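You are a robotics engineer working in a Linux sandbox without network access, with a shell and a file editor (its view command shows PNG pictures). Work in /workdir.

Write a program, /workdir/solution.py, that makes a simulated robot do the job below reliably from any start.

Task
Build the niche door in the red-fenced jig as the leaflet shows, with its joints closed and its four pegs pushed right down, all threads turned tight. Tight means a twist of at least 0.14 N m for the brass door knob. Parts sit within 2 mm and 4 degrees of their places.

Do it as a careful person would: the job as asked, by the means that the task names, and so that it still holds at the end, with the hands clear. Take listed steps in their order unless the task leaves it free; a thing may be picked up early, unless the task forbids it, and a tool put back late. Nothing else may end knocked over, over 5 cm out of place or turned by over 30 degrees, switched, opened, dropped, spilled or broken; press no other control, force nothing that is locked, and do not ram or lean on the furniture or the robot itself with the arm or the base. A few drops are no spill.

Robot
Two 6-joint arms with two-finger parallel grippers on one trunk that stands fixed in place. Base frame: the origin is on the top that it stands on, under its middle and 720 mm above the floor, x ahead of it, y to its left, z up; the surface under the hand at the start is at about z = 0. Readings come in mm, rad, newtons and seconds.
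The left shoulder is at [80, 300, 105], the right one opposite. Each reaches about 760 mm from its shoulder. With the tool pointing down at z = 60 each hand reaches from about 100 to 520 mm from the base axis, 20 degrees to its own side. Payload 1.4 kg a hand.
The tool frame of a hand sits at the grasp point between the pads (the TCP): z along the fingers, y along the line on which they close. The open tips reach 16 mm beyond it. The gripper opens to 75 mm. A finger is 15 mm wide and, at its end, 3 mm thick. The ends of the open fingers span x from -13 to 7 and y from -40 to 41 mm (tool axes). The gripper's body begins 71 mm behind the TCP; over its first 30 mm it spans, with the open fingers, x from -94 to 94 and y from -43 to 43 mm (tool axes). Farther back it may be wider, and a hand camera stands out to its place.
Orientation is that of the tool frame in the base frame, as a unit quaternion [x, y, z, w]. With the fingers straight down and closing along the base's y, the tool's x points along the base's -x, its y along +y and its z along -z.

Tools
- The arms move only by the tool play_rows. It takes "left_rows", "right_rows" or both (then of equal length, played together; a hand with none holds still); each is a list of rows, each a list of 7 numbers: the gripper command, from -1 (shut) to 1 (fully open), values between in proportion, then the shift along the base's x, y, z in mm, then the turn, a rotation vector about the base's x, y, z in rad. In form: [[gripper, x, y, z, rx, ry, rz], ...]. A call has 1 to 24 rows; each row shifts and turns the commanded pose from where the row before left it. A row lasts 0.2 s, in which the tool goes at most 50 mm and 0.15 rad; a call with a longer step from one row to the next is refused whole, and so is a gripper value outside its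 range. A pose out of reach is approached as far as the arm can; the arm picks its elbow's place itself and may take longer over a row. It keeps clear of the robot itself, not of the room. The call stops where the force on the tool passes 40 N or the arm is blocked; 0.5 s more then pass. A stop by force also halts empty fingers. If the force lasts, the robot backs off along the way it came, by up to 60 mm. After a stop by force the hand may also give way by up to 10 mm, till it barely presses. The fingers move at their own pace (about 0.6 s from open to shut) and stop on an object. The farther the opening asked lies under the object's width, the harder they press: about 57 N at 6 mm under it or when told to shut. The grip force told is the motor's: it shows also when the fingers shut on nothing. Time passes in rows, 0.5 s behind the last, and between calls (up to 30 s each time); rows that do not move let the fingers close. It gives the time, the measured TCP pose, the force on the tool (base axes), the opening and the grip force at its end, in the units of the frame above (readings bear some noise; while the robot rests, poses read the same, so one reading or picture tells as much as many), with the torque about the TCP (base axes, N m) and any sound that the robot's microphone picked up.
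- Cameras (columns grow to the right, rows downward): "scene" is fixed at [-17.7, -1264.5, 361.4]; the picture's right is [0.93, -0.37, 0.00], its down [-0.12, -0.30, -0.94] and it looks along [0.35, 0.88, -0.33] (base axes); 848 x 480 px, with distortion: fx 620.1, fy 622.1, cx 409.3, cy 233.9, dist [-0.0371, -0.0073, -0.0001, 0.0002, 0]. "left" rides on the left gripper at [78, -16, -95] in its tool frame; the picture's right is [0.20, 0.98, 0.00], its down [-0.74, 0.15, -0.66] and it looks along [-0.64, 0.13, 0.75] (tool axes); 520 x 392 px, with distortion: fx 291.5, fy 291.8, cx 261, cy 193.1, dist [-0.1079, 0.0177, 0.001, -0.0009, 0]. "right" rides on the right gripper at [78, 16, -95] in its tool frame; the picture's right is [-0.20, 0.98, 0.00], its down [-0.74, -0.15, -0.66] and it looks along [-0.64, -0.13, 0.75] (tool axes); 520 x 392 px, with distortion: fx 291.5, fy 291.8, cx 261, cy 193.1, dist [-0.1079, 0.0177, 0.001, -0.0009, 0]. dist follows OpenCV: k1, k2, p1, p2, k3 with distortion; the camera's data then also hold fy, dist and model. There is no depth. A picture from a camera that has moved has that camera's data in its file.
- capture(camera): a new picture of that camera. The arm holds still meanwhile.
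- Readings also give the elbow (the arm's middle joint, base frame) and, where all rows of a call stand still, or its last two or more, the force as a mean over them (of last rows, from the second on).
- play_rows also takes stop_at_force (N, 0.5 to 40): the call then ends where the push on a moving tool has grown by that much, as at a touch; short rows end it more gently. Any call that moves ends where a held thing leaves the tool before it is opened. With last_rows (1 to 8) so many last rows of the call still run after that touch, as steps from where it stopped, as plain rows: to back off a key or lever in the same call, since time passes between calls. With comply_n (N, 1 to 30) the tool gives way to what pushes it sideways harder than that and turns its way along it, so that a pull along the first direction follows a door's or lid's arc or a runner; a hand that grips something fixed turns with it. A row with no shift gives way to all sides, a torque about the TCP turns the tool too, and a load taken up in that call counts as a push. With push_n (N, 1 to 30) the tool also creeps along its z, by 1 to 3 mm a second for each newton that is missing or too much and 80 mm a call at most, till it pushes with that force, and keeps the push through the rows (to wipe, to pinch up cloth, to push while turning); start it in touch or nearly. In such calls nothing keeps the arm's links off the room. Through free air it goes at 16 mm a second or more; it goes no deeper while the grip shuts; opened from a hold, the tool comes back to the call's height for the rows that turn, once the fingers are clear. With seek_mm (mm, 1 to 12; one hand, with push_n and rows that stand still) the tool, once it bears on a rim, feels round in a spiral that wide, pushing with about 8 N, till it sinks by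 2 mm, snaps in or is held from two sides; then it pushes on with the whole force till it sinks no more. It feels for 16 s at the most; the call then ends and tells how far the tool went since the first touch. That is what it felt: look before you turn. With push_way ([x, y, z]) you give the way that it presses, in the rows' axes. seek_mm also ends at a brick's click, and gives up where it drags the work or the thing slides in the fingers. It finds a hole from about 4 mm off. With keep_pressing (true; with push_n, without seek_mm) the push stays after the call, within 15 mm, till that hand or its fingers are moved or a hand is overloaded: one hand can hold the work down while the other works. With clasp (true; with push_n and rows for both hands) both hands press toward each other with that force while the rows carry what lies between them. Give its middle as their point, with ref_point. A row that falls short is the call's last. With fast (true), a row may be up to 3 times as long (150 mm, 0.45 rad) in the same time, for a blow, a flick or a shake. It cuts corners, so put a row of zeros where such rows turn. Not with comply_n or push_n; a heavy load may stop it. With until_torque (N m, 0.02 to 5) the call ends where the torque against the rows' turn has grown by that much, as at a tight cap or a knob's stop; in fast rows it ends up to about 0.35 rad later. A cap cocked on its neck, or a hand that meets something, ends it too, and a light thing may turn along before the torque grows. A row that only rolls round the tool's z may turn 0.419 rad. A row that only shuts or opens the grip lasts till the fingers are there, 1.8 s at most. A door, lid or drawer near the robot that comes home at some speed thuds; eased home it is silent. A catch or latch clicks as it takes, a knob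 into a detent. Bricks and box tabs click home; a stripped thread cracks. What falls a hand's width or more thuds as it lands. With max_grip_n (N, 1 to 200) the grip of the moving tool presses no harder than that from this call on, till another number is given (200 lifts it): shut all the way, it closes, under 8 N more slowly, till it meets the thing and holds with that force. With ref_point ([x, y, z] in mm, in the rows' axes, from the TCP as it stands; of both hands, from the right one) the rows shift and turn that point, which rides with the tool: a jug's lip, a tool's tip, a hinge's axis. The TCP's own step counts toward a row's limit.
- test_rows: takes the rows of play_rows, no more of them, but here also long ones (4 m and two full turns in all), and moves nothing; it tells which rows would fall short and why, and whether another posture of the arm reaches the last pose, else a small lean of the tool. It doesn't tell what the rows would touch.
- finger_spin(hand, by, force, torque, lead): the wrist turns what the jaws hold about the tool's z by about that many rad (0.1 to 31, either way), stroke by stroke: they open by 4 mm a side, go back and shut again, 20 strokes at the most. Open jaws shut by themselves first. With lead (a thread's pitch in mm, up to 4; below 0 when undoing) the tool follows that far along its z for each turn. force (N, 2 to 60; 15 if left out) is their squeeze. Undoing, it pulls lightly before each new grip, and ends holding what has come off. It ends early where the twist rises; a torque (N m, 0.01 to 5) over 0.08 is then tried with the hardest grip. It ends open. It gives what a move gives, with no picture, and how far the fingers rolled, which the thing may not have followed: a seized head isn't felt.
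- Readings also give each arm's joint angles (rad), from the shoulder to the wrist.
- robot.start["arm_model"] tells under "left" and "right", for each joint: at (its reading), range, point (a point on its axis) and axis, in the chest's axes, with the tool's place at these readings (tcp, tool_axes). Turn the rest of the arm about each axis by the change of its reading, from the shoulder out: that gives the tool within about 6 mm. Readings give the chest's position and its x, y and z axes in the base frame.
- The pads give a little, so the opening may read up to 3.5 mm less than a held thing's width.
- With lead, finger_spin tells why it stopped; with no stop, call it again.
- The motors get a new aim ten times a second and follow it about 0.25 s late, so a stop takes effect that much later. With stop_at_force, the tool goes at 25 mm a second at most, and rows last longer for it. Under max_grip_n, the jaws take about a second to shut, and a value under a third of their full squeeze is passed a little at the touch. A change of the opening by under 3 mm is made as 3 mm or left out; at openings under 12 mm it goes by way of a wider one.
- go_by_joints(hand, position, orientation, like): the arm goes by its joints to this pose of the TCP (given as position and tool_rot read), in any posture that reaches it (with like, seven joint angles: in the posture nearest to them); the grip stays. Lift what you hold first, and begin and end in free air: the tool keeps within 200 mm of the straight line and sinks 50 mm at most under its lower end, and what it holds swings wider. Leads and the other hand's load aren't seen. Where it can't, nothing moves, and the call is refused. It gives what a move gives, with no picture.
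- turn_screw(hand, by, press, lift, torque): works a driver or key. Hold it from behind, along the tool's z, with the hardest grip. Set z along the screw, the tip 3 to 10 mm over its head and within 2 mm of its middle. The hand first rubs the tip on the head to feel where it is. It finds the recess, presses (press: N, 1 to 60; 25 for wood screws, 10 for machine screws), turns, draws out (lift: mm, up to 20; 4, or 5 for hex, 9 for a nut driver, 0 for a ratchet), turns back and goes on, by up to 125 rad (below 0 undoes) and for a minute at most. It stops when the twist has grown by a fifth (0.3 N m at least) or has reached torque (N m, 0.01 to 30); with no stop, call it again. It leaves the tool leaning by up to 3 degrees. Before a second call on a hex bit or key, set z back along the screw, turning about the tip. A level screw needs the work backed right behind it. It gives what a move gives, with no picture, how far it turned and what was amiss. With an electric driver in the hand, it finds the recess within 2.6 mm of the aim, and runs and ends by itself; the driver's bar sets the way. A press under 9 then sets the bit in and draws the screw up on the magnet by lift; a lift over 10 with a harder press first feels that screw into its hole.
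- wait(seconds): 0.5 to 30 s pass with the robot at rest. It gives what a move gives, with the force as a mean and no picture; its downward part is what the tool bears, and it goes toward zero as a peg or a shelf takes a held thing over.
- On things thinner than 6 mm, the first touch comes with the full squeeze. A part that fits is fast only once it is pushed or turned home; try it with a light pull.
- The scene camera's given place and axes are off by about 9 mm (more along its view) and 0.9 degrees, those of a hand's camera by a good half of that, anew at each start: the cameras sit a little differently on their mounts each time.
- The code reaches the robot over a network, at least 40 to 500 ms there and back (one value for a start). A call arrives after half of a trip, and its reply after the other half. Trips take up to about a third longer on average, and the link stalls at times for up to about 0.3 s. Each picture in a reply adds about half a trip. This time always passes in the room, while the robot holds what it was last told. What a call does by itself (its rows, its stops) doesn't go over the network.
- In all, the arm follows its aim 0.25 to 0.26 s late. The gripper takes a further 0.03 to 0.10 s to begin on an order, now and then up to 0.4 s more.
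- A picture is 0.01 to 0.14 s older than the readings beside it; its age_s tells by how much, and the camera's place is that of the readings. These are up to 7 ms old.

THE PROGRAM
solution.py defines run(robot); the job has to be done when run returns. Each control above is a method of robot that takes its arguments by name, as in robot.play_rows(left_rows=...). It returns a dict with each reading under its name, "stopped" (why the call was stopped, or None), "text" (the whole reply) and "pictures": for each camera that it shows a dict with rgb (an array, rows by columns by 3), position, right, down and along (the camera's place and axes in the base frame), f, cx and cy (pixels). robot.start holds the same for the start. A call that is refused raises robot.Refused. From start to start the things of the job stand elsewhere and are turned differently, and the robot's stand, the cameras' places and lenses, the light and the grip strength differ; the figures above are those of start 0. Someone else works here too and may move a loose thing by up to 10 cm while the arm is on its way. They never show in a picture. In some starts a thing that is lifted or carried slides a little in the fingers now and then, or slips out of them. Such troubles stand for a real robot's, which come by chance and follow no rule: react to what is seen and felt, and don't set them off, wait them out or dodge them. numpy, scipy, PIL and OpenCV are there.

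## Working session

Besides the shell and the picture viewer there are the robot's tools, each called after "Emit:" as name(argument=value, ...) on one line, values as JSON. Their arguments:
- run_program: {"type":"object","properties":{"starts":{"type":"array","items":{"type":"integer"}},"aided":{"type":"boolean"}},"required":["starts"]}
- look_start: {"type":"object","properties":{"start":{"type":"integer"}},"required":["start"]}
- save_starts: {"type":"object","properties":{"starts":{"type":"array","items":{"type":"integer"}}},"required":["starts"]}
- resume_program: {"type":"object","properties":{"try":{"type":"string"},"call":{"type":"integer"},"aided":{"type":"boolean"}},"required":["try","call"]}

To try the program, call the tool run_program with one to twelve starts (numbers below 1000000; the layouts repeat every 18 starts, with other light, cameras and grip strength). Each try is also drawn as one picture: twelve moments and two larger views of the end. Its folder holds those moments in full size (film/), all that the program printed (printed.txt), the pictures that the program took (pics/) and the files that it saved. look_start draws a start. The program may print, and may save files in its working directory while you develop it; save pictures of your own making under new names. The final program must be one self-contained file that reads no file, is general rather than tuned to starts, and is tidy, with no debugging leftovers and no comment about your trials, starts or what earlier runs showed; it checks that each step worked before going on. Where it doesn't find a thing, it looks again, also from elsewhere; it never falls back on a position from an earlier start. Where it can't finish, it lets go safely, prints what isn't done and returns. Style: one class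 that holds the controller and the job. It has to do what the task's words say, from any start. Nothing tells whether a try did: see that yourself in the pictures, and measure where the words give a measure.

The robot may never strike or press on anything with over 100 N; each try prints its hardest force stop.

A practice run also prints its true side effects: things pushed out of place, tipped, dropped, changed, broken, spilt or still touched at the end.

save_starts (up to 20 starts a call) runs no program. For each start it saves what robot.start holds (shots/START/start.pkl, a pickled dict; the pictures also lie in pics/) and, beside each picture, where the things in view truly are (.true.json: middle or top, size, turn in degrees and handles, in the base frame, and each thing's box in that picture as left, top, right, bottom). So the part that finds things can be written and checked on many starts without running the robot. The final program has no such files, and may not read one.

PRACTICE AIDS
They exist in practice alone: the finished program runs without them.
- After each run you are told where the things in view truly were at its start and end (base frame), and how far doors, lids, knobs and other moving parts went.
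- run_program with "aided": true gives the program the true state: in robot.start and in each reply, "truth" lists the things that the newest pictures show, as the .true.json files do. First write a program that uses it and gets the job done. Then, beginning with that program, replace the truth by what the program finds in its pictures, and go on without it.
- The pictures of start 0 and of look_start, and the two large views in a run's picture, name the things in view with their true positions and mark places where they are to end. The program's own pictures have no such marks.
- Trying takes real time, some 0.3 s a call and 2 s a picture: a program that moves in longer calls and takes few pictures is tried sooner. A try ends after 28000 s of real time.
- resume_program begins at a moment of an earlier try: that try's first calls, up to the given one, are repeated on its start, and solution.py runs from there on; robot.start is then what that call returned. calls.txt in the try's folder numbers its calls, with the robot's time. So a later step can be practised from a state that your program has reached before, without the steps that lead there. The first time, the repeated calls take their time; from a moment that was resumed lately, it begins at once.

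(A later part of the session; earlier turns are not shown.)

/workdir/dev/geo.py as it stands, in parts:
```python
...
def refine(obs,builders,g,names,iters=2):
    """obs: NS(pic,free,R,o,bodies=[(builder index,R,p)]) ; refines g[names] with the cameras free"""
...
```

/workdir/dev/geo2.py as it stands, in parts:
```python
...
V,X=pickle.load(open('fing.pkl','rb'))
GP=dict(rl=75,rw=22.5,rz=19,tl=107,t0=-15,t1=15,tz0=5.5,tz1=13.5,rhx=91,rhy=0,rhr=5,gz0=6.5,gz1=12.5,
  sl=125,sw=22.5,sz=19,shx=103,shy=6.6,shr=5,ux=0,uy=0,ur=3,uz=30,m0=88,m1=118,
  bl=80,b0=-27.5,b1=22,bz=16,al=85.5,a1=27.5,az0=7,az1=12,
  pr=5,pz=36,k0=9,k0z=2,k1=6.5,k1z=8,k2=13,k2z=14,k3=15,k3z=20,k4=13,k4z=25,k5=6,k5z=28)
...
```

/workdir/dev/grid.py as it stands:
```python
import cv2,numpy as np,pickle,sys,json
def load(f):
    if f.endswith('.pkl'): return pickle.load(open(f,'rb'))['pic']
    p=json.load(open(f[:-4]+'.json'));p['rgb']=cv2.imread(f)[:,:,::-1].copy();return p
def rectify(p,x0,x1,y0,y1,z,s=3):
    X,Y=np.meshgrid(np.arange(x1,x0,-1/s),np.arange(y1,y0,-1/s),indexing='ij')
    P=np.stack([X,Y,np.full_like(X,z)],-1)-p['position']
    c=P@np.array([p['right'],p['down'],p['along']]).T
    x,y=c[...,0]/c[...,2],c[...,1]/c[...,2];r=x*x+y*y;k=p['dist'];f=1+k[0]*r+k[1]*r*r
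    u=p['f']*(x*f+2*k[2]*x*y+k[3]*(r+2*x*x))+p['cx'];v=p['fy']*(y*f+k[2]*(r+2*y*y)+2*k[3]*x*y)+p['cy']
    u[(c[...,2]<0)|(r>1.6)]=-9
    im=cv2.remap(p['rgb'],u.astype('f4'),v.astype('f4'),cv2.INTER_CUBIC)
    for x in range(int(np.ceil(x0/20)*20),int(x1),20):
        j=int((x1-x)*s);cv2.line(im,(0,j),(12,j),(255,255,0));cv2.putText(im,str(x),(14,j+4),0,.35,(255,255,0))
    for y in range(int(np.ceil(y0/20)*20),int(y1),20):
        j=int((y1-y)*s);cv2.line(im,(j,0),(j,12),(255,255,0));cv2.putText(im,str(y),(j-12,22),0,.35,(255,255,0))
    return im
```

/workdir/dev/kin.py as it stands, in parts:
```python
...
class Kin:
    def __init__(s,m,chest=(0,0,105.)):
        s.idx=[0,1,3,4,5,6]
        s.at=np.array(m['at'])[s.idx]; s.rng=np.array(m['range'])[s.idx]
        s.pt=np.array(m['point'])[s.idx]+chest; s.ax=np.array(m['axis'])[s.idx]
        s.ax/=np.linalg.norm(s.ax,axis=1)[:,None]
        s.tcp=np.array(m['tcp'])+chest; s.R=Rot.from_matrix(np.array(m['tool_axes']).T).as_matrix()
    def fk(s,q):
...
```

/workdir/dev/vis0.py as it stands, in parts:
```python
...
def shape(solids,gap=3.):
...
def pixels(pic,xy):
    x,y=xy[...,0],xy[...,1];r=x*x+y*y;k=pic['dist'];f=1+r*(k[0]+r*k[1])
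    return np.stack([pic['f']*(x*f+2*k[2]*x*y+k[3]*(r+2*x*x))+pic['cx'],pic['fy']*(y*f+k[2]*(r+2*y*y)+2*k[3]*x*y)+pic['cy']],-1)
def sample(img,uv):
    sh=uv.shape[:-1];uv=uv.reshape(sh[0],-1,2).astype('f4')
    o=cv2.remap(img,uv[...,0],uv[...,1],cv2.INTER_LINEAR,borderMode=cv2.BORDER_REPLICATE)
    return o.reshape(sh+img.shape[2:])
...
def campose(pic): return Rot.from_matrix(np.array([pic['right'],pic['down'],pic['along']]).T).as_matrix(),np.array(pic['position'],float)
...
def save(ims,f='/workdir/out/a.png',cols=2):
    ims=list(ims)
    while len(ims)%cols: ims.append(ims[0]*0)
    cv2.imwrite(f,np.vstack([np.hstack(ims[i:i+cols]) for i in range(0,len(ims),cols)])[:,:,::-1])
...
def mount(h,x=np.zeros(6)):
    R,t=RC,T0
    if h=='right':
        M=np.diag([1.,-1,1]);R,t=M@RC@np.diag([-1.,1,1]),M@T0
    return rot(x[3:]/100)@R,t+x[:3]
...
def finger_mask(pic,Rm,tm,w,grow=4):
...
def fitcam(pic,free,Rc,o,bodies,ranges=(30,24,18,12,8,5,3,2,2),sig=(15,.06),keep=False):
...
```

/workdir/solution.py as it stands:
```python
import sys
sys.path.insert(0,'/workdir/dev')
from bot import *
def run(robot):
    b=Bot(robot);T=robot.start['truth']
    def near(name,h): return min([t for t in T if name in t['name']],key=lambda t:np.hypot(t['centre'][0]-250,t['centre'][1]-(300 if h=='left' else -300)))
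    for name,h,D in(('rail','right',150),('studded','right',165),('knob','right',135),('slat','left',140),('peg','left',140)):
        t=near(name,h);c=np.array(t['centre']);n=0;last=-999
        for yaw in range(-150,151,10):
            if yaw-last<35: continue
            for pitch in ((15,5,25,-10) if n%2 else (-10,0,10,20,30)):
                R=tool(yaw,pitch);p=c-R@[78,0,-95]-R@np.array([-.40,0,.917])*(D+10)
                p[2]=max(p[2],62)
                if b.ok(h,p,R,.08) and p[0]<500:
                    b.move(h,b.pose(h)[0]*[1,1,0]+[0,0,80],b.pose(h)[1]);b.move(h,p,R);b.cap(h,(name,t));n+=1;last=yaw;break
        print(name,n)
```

View /workdir/out/a.png

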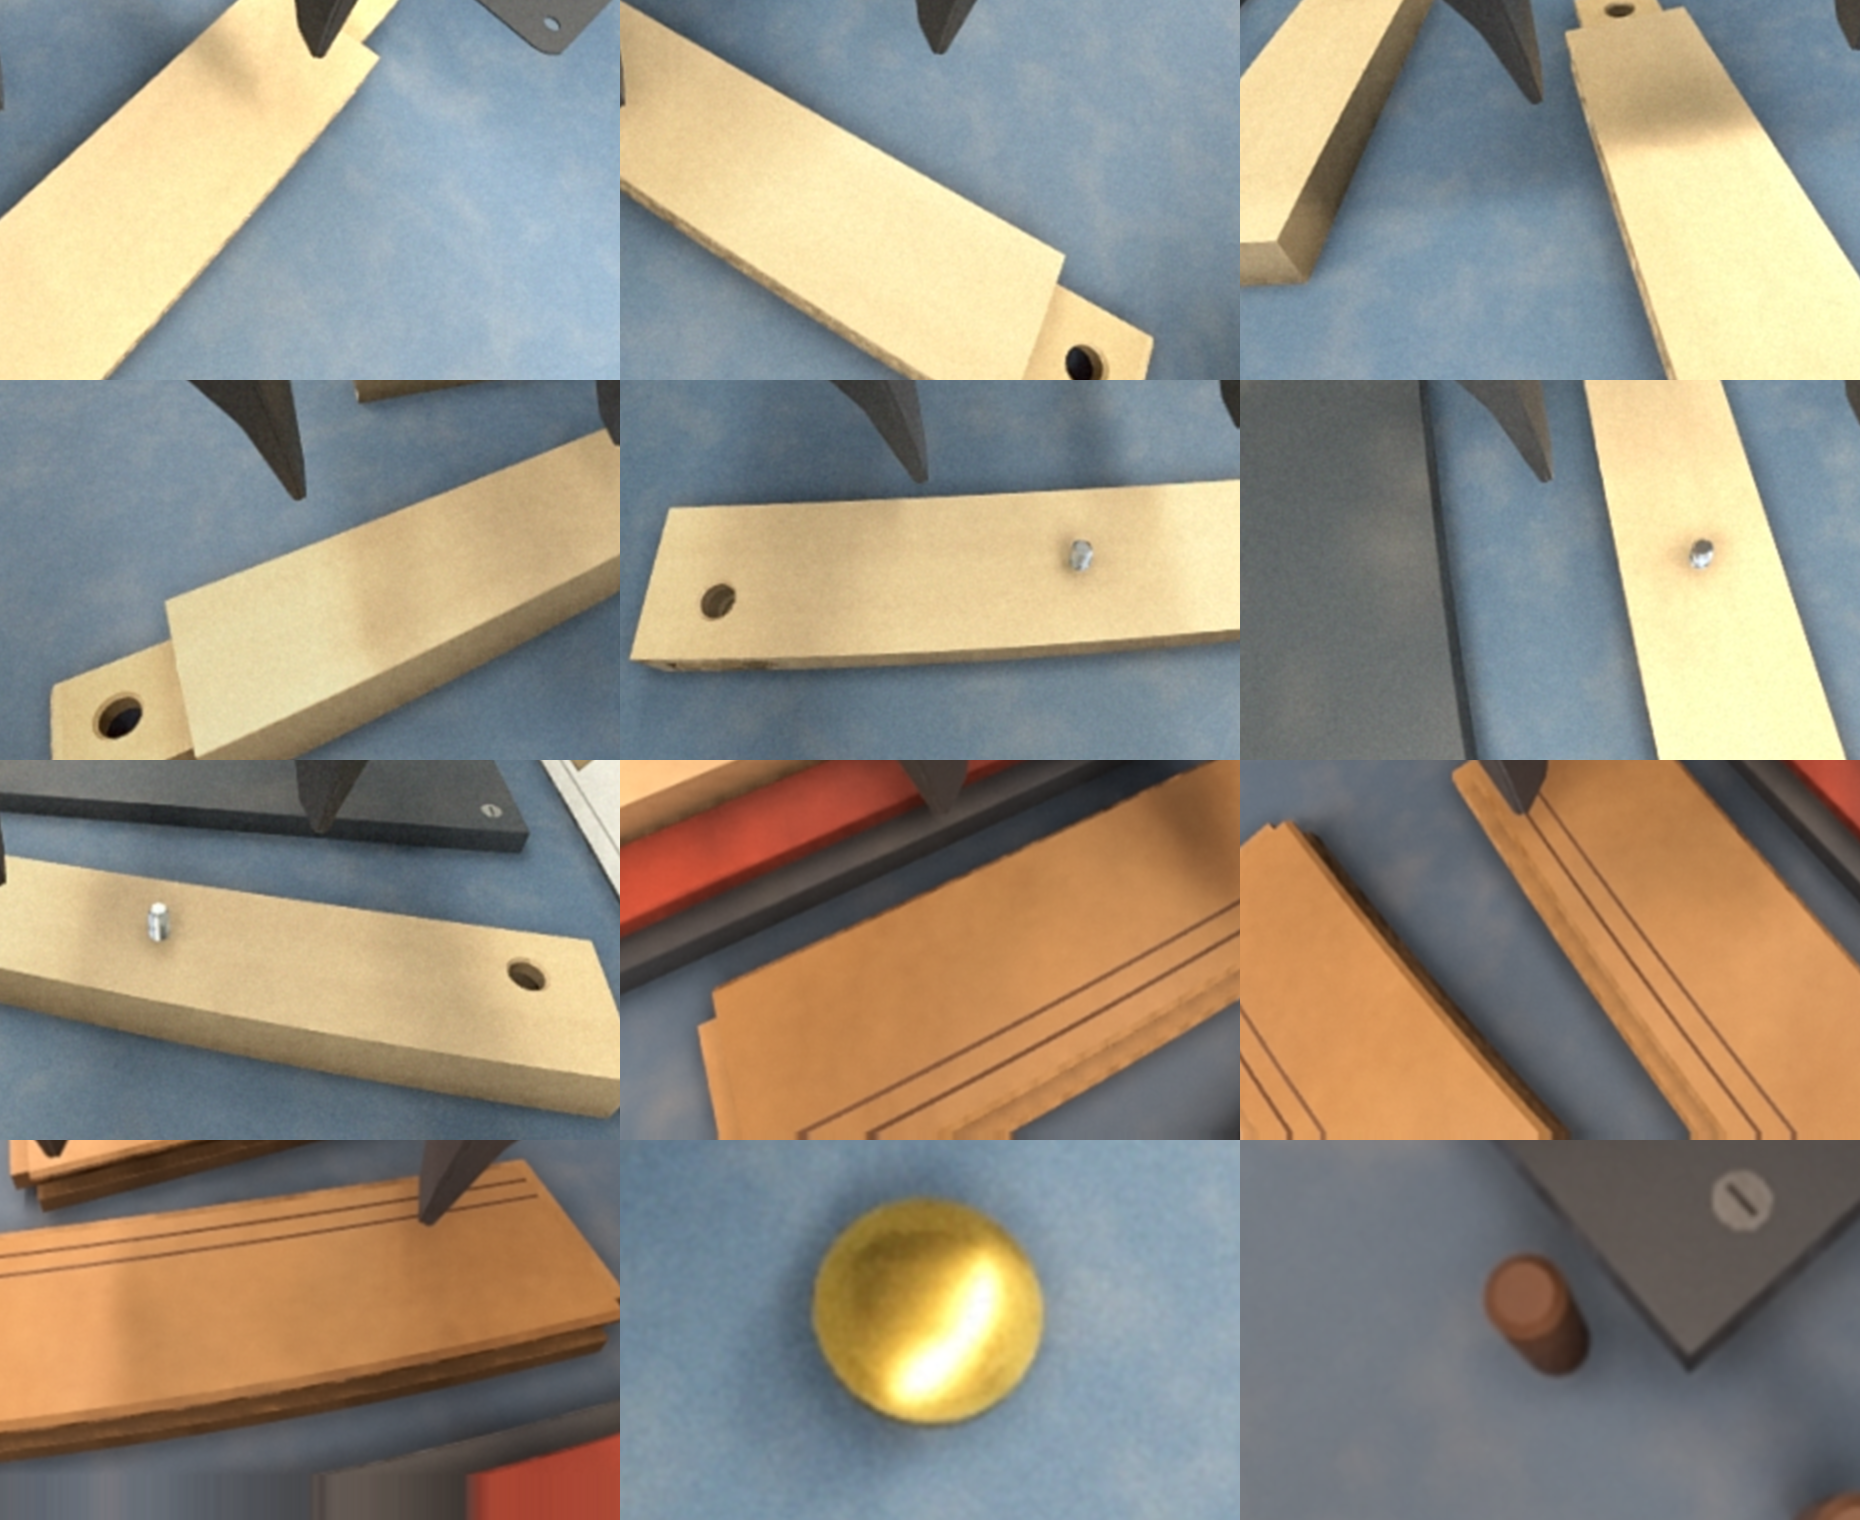

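```bash
cd /workdir/dev; cat > geo3.py <<'E'
from geo2 import *
obs=pickle.load(open('partobs.pkl','rb'));g=dict(GP);rs=np.random.default_rng(0)
from grid import load
# extra oblique views from the first probe
shp=[shape(b(g),2.) for b in B]
for f,h,k,c,yaw in(('037_right','right',0,(310,-600),-2),('035_right','right',1,(337,-512),11),('047_left','left',2,(243,-61),8),('042_left','left',2,(284,61),-4),('039_right','right',0,(280,-754),-103)):
    pic=load(f'/workdir/runs/003_start0/pics/{f}.png');Rm,tm=mount(h,X[0,h]);free=finger_mask(pic,Rm,tm,75);Rc,o=campose(pic)
    R=rot([0,0,np.radians(yaw)]);p=np.array([*c,0.]);best=None
    for i in range(20):
        ft=fitcam(pic,free,rot(rs.normal(0,.04,3)*(i>0))@Rc,o,[(shp[k],R,p)],sig=(10,.05))
        if ft and(best is None or ft.good>best.good): best=ft
    obs.append(NS(k=k,h=h,pic=pic,free=free,R=best.R,o=best.o,bodies=[(k,R,p)],fit=best))
for k,names in((0,'rl rz t0 t1 tz0 tz1 rhx rhy rhr'),(1,'sz shx shy shr ux uy ur uz'),(2,'bl b1 bz az0 az1')):
    O=[o for o in obs if o.k==k and o.fit.frac>.6];g=refine(O,B,g,names.split(),4);print([round(float(o.fit.frac),2) for o in O])
def plane(o,org,u,v,w,h,s=5,body=None):
    k,R,p=body or o.bodies[0];a,b=np.meshgrid(np.arange(w*s)/s,np.arange(h*s)/s)
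    P=(np.array(org)+a[...,None]*np.array(u)+b[...,None]*np.array(v))@R.T+p;C=(P-o.o)@o.R
    im=sample(o.pic['rgb'],pixels(o.pic,C[...,:2]/C[...,2:])).copy()
    for x in range(0,w,10): im[:6,x*s]=(255,0,0)
    for y in range(0,h,5): im[y*s,:6]=(255,0,0)
    return im
n=len(obs)
gj,jo=pickle.load(open('jigobs.pkl','rb'))
ims=[plane(obs[n-5],(-130,22.5,25),(1,0,0),(0,0,-1),260,30,6),plane(obs[n-4],(-130,22.5,25),(1,0,0),(0,0,-1),260,30,6),plane(jo[0],(-130,-22.5,37),(1,0,0),(0,0,-1),260,30,6),
 plane(obs[26],(-130,-27.5,25),(1,0,0),(0,0,-1),260,30,6),plane(obs[n-5],(-130,25,13.5),(1,0,0),(0,-1,0),260,50,6),plane(obs[21],(-130,30,16),(1,0,0),(0,-1,0),260,60,6)]
from PIL import Image
ims.append(cv2.resize(load('/workdir/runs/003_start0/pics/011_right.png')['rgb'][::-1,::-1][280:335,335:491],None,fx=10,fy=10,interpolation=cv2.INTER_CUBIC)[:,:1560])
save(ims,cols=1)
E
python3 geo3.py 2>&1 | tail
```

```text
{'rl': (75.37, 0.11), 'rz': (19.2, 0.17), 't0': (-16.67, 0.08), 't1': (14.68, 0.08), 'tz0': (5.21, 0.32), 'tz1': (13.06, 0.19), 'rhx': (91.29, 0.1), 'rhy': (-0.97, 0.09), 'rhr': (5.25, 0.06)}
[0.96, 0.96, 0.9, 0.95, 0.98, 0.93, 0.89, 0.95, 0.85]
{'sz': (19.16, 0.16), 'shx': (102.94, 0.1), 'shy': (6.51, 0.09), 'shr': (4.95, 0.06), 'ux': (0.19, 0.23), 'uy': (-0.06, 0.15), 'ur': (2.99, 0.11), 'uz': (29.17, 0.4)}
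[0.95, 0.9, 0.96, 0.93, 0.95, 0.93, 0.95, 0.96]
{'bl': (79.56, 0.16), 'b1': (21.59, 0.18), 'bz': (19.39, 0.47), 'az0': (10.41, 0.75), 'az1': (16.27, 0.57)}
[0.9, 0.63, 0.97, 0.96, 1.0, 0.8, 0.77, 0.9]
```

View /workdir/out/a.png

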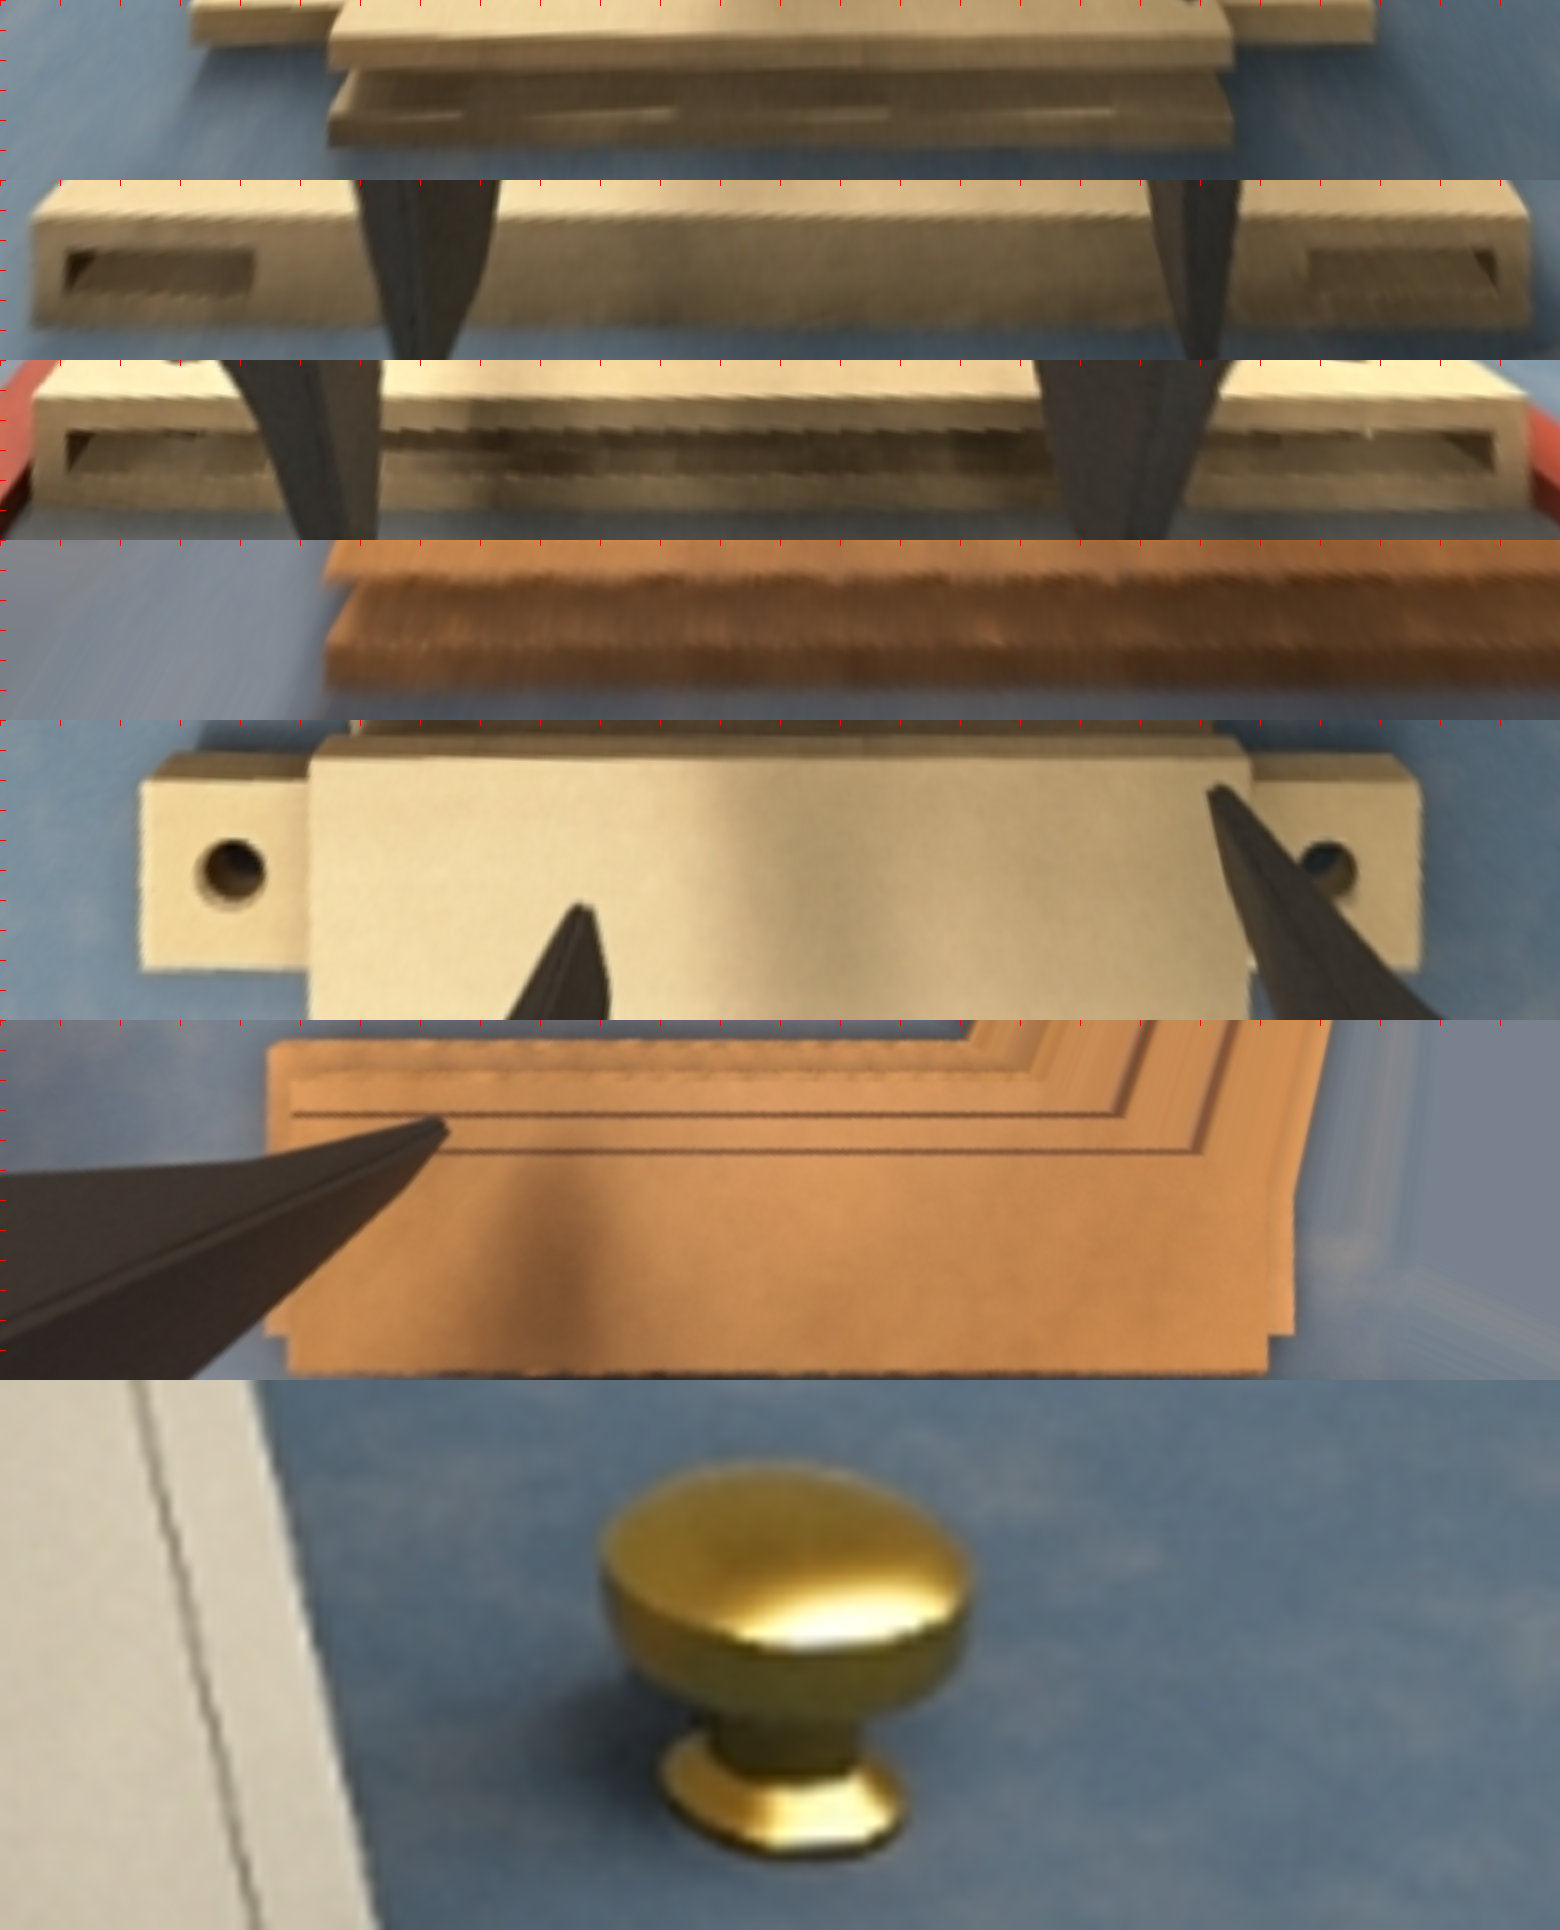

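```bash
cd /workdir
cat > dev/door.py <<'E'
"""Builds the niche door in its jig, guided by the two hand cameras."""
from types import SimpleNamespace as Record

import cv2
import numpy as np
from scipy.spatial import ConvexHull
from scipy.spatial.transform import Rotation

HANDS = ("left", "right")
JOINTS = [0, 1, 3, 4, 5, 6]
UP = np.array([0.0, 0.0, 1.0])


def unit(v):
    return v / (np.linalg.norm(v, axis=-1, keepdims=True) + 1e-12)


def pose(position=(0, 0, 0), turn=(0, 0, 0)):
    """4x4 poses from positions and rotation vectors."""
    position, turn = np.broadcast_arrays(np.asarray(position, float), np.asarray(turn, float))
    out = np.zeros(position.shape[:-1] + (4, 4))
    out[..., :3, :3] = Rotation.from_rotvec(turn.reshape(-1, 3).copy()).as_matrix().reshape(out[..., :3, :3].shape)
    out[..., :3, 3] = position
    out[..., 3, 3] = 1
    return out


def frame(position, axes):
    return pose(position, Rotation.from_matrix(np.transpose(axes)).as_rotvec())


def flat(x, y, z=0.0, yaw=0.0):
    """Level poses; yaw in degrees."""
    x, y, z, yaw = np.broadcast_arrays(x, y, z, yaw)
    return pose(np.stack([x, y, z], -1), np.radians(yaw)[..., None] * UP)


def pointing(x, y, z, yaw=0.0, pitch=0.0, roll=0.0):
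    """Tool poses: fingers down, camera facing along yaw, the tips swung forward by pitch."""
    lean = pose(turn=np.radians(roll)[..., None] * np.array([1, 0, 0]))
    return flat(x, y, z, yaw) @ lean @ pose(turn=np.radians(180.0 - np.asarray(pitch))[..., None] * np.array([0, 1, 0]))


def inv(T):
    return np.linalg.inv(T)


def carry(T, points):
    return np.asarray(points, float) @ np.swapaxes(T[..., :3, :3], -1, -2) + T[..., None, :3, 3]


def spot(T, point):
    return T[..., :3, :3] @ np.asarray(point, float) + T[..., :3, 3]


def moved(T, step):
    """T shifted by step[:3] and turned about its own origin by step[3:], in base axes."""
    step = np.asarray(step, float)
    out = pose(turn=step[..., 3:] if step.shape[-1] == 6 else np.zeros_like(step)) @ T
    out[..., :3, 3] = T[..., :3, 3] + step[..., :3]
    return out


def between(A, B):
    """The step that moves A to B."""
    turn = B[..., :3, :3] @ np.swapaxes(A[..., :3, :3], -1, -2)
    turn = Rotation.from_matrix(turn.reshape(-1, 3, 3)).as_rotvec().reshape(turn.shape[:-1])
    return np.concatenate([B[..., :3, 3] - A[..., :3, 3], turn], -1)


def heading(T):
    return np.degrees(np.arctan2(T[..., 1, 0], T[..., 0, 0]))


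def wrap(degrees):
    return (degrees + 180) % 360 - 180


def arm_geometry(model, chest):
    points = carry(chest, np.array(model["point"])[JOINTS])
    axes = unit(np.array(model["axis"])[JOINTS]) @ chest[:3, :3].T
    tool = chest @ frame(model["tcp"], model["tool_axes"])
    wrist = points[5] + axes[5] * ((points[4] - points[5]) @ axes[5])
    arm = Record(at=np.array(model["at"])[JOINTS], limits=np.array(model["range"])[JOINTS], points=points, axes=axes,
                 tool=tool, wrist=spot(inv(tool), wrist), shoulder=np.linalg.norm((points[1] - points[0])[:2]),
                 links=np.linalg.norm(np.diff([*points[1:4], wrist], axis=0), axis=1))
    arm.zero = link_angles(arm, tool)
    arm.signs = np.sign(link_angles(arm, forward(arm, arm.at + 0.05)[-1]) - arm.zero)
    return arm


def forward(arm, q):
    """How each of the six links has moved at joint angles q, followed by the tool's pose."""
    chain, T = [], np.eye(4)
    for i in range(6):
        turn = pose(turn=(q[..., i, None] - arm.at[i]) * arm.axes[i])
        turn[..., :3, 3] = arm.points[i] - turn[..., :3, :3] @ arm.points[i]
        T = T @ turn
        chain.append(T)
    return chain + [T @ arm.tool]


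def link_angles(arm, T):
    """Closed-form posture for tool poses, elbow up; nan where out of reach."""
    wrist = spot(T, arm.wrist) - [*arm.points[0, :2], arm.points[1, 2]]
    out = unit(wrist * [1, 1, 0])
    side, z = np.cross(UP, out), T[..., :3, 2]
    lean = np.arctan2((z * out).sum(-1), -z[..., 2])
    r = np.hypot(wrist[..., 0], wrist[..., 1]) - arm.shoulder - arm.links[2] * np.sin(lean)
    h = wrist[..., 2] + arm.links[2] * np.cos(lean)
    a, b = arm.links[:2]
    bend = (r * r + h * h - a * a - b * b) / (2 * a * b)
    elbow = np.arccos(np.where(np.abs(bend) < 1, bend, np.nan))
    upper = np.arctan2(r, h) - np.arctan2(b * np.sin(elbow), a + b * np.cos(elbow))
    back = unit(np.cross(side, z))
    roll = np.arctan2((T[..., :3, 1] * back).sum(-1), (T[..., :3, 0] * back).sum(-1))
    return np.stack([np.arctan2(out[..., 1], out[..., 0]), upper, elbow, np.pi - lean - upper - elbow,
                     np.arcsin(np.clip((z * side).sum(-1), -1, 1)), roll], -1)


def inverse(arm, T):
    return arm.at + arm.signs * (link_angles(arm, T) - arm.zero)
E
cd dev; cat > t1.py <<'E'
from door import *
import pickle,json
np.set_printoptions(precision=3,suppress=True,linewidth=170)
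for s in (0,2,3):
  d=pickle.load(open(f'/workdir/shots/{s}/start.pkl','rb'))
  for h in HANDS:
    a=arm_geometry(d['arm_model'][h],frame(d['chest position'],d['chest axes']))
    q=np.random.default_rng(0).uniform([-1,0,.5,-1,1,-2],[1,1.2,2,1.5,2,2],(500,6))
    T=forward(a,q)[-1];e=inverse(a,T)-q
    print(h,a.signs,a.links,a.wrist,np.nanpercentile(np.abs(e),95,axis=0),np.nanmax(np.abs(between(forward(a,np.nan_to_num(inverse(a,T)))[-1],T)),axis=0))
print(pointing(1,2,3,0.,0.,0.))
E
python3 t1.py
```

```text
left [-1.  1.  1.  1.  1.  1.] [264.055 252.241  73.993] [ -44.045   -0.002 -166.275] [0.    0.    0.001 0.    0.    0.   ] [0.086 0.066 0.077 0.    0.    0.   ]
right [ 1.  1.  1.  1. -1. -1.] [264.036 252.273  73.987] [ -43.967    0.015 -166.329] [0.    0.    0.001 0.    0.    0.   ] [0.081 0.067 0.068 0.    0.    0.   ]
left [-1.  1.  1.  1.  1.  1.] [264.025 252.305  74.001] [ -44.033    0.043 -166.231] [0.    0.    0.001 0.    0.    0.   ] [0.049 0.046 0.051 0.    0.    0.   ]
right [ 1.  1.  1.  1. -1. -1.] [264.087 252.16   73.952] [ -43.992    0.    -166.346] [0. 0. 0. 0. 0. 0.] [0.02  0.022 0.016 0.    0.    0.   ]
left [-1.  1.  1.  1.  1.  1.] [263.978 252.241  73.969] [ -43.966    0.028 -166.328] [0. 0. 0. 0. 0. 0.] [0.026 0.019 0.022 0.    0.    0.   ]
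right [ 1.  1.  1.  1. -1. -1.] [264.087 252.217  74.003] [ -44.008   -0.002 -166.309] [0. 0. 0. 0. 0. 0.] [0.063 0.061 0.057 0.    0.    0.   ]
[[-1.  0.  0.  1.]
 [ 0.  1.  0.  2.]
 [-0.  0. -1.  3.]
 [ 0.  0.  0.  1.]]
```

```bash
cd /workdir; ls; echo ----; cat dev/door.py; echo ----; cat solution.py
```

```text
dev
out
pics
runs
shots
solution.py
start0
----
"""Builds the niche door in its jig, guided by the two hand cameras."""
from types import SimpleNamespace as Record

import cv2
import numpy as np
from scipy.spatial import ConvexHull
from scipy.spatial.transform import Rotation

HANDS = ("left", "right")
JOINTS = [0, 1, 3, 4, 5, 6]
UP = np.array([0.0, 0.0, 1.0])


def unit(v):
    return v / (np.linalg.norm(v, axis=-1, keepdims=True) + 1e-12)


def pose(position=(0, 0, 0), turn=(0, 0, 0)):
    """4x4 poses from positions and rotation vectors."""
    position, turn = np.broadcast_arrays(np.asarray(position, float), np.asarray(turn, float))
    out = np.zeros(position.shape[:-1] + (4, 4))
    out[..., :3, :3] = Rotation.from_rotvec(turn.reshape(-1, 3).copy()).as_matrix().reshape(out[..., :3, :3].shape)
    out[..., :3, 3] = position
    out[..., 3, 3] = 1
    return out


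def frame(position, axes):
    return pose(position, Rotation.from_matrix(np.transpose(axes)).as_rotvec())


def flat(x, y, z=0.0, yaw=0.0):
    """Level poses; yaw in degrees."""
    x, y, z, yaw = np.broadcast_arrays(x, y, z, yaw)
    return pose(np.stack([x, y, z], -1), np.radians(yaw)[..., None] * UP)


def pointing(x, y, z, yaw=0.0, pitch=0.0, roll=0.0):
    """Tool poses: fingers down, camera facing along yaw, the tips swung forward by pitch."""
    lean = pose(turn=np.radians(roll)[..., None] * np.array([1, 0, 0]))
    return flat(x, y, z, yaw) @ lean @ pose(turn=np.radians(180.0 - np.asarray(pitch))[..., None] * np.array([0, 1, 0]))


def inv(T):
    return np.linalg.inv(T)


def carry(T, points):
    return np.asarray(points, float) @ np.swapaxes(T[..., :3, :3], -1, -2) + T[..., None, :3, 3]


def spot(T, point):
    return T[..., :3, :3] @ np.asarray(point, float) + T[..., :3, 3]


def moved(T, step):
    """T shifted by step[:3] and turned about its own origin by step[3:], in base axes."""
    step = np.asarray(step, float)
    out = pose(turn=step[..., 3:] if step.shape[-1] == 6 else np.zeros_like(step)) @ T
    out[..., :3, 3] = T[..., :3, 3] + step[..., :3]
    return out


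def between(A, B):
    """The step that moves A to B."""
    turn = B[..., :3, :3] @ np.swapaxes(A[..., :3, :3], -1, -2)
    turn = Rotation.from_matrix(turn.reshape(-1, 3, 3)).as_rotvec().reshape(turn.shape[:-1])
    return np.concatenate([B[..., :3, 3] - A[..., :3, 3], turn], -1)


def heading(T):
    return np.degrees(np.arctan2(T[..., 1, 0], T[..., 0, 0]))


def wrap(degrees):
    return (degrees + 180) % 360 - 180


def arm_geometry(model, chest):
    points = carry(chest, np.array(model["point"])[JOINTS])
    axes = unit(np.array(model["axis"])[JOINTS]) @ chest[:3, :3].T
    tool = chest @ frame(model["tcp"], model["tool_axes"])
    wrist = points[5] + axes[5] * ((points[4] - points[5]) @ axes[5])
    arm = Record(at=np.array(model["at"])[JOINTS], limits=np.array(model["range"])[JOINTS], points=points, axes=axes,
                 tool=tool, wrist=spot(inv(tool), wrist), shoulder=np.linalg.norm((points[1] - points[0])[:2]),
                 links=np.linalg.norm(np.diff([*points[1:4], wrist], axis=0), axis=1))
    arm.zero = link_angles(arm, tool)
    arm.signs = np.sign(link_angles(arm, forward(arm, arm.at + 0.05)[-1]) - arm.zero)
    return arm


def forward(arm, q):
    """How each of the six links has moved at joint angles q, followed by the tool's pose."""
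    chain, T = [], np.eye(4)
    for i in range(6):
        turn = pose(turn=(q[..., i, None] - arm.at[i]) * arm.axes[i])
        turn[..., :3, 3] = arm.points[i] - turn[..., :3, :3] @ arm.points[i]
        T = T @ turn
        chain.append(T)
    return chain + [T @ arm.tool]


def link_angles(arm, T):
    """Closed-form posture for tool poses, elbow up; nan where out of reach."""
    wrist = spot(T, arm.wrist) - [*arm.points[0, :2], arm.points[1, 2]]
    out = unit(wrist * [1, 1, 0])
    side, z = np.cross(UP, out), T[..., :3, 2]
    lean = np.arctan2((z * out).sum(-1), -z[..., 2])
    r = np.hypot(wrist[..., 0], wrist[..., 1]) - arm.shoulder - arm.links[2] * np.sin(lean)
    h = wrist[..., 2] + arm.links[2] * np.cos(lean)
    a, b = arm.links[:2]
    bend = (r * r + h * h - a * a - b * b) / (2 * a * b)
    elbow = np.arccos(np.where(np.abs(bend) < 1, bend, np.nan))
    upper = np.arctan2(r, h) - np.arctan2(b * np.sin(elbow), a + b * np.cos(elbow))
    back = unit(np.cross(side, z))
    roll = np.arctan2((T[..., :3, 1] * back).sum(-1), (T[..., :3, 0] * back).sum(-1))
    return np.stack([np.arctan2(out[..., 1], out[..., 0]), upper, elbow, np.pi - lean - upper - elbow,
                     np.arcsin(np.clip((z * side).sum(-1), -1, 1)), roll], -1)


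def inverse(arm, T):
    return arm.at + arm.signs * (link_angles(arm, T) - arm.zero)
----
import sys
sys.path.insert(0,'/workdir/dev')
from bot import *
def run(robot):
    b=Bot(robot);T=robot.start['truth']
    def near(name,h): return min([t for t in T if name in t['name']],key=lambda t:np.hypot(t['centre'][0]-250,t['centre'][1]-(300 if h=='left' else -300)))
    for name,h,D in(('rail','right',150),('studded','right',165),('knob','right',135),('slat','left',140),('peg','left',140)):
        t=near(name,h);c=np.array(t['centre']);n=0;last=-999
        for yaw in range(-150,151,10):
            if yaw-last<35: continue
            for pitch in ((15,5,25,-10) if n%2 else (-10,0,10,20,30)):
                R=tool(yaw,pitch);p=c-R@[78,0,-95]-R@np.array([-.40,0,.917])*(D+10)
                p[2]=max(p[2],62)
                if b.ok(h,p,R,.08) and p[0]<500:
                    b.move(h,b.pose(h)[0]*[1,1,0]+[0,0,80],b.pose(h)[1]);b.move(h,p,R);b.cap(h,(name,t));n+=1;last=yaw;break
        print(name,n)
```

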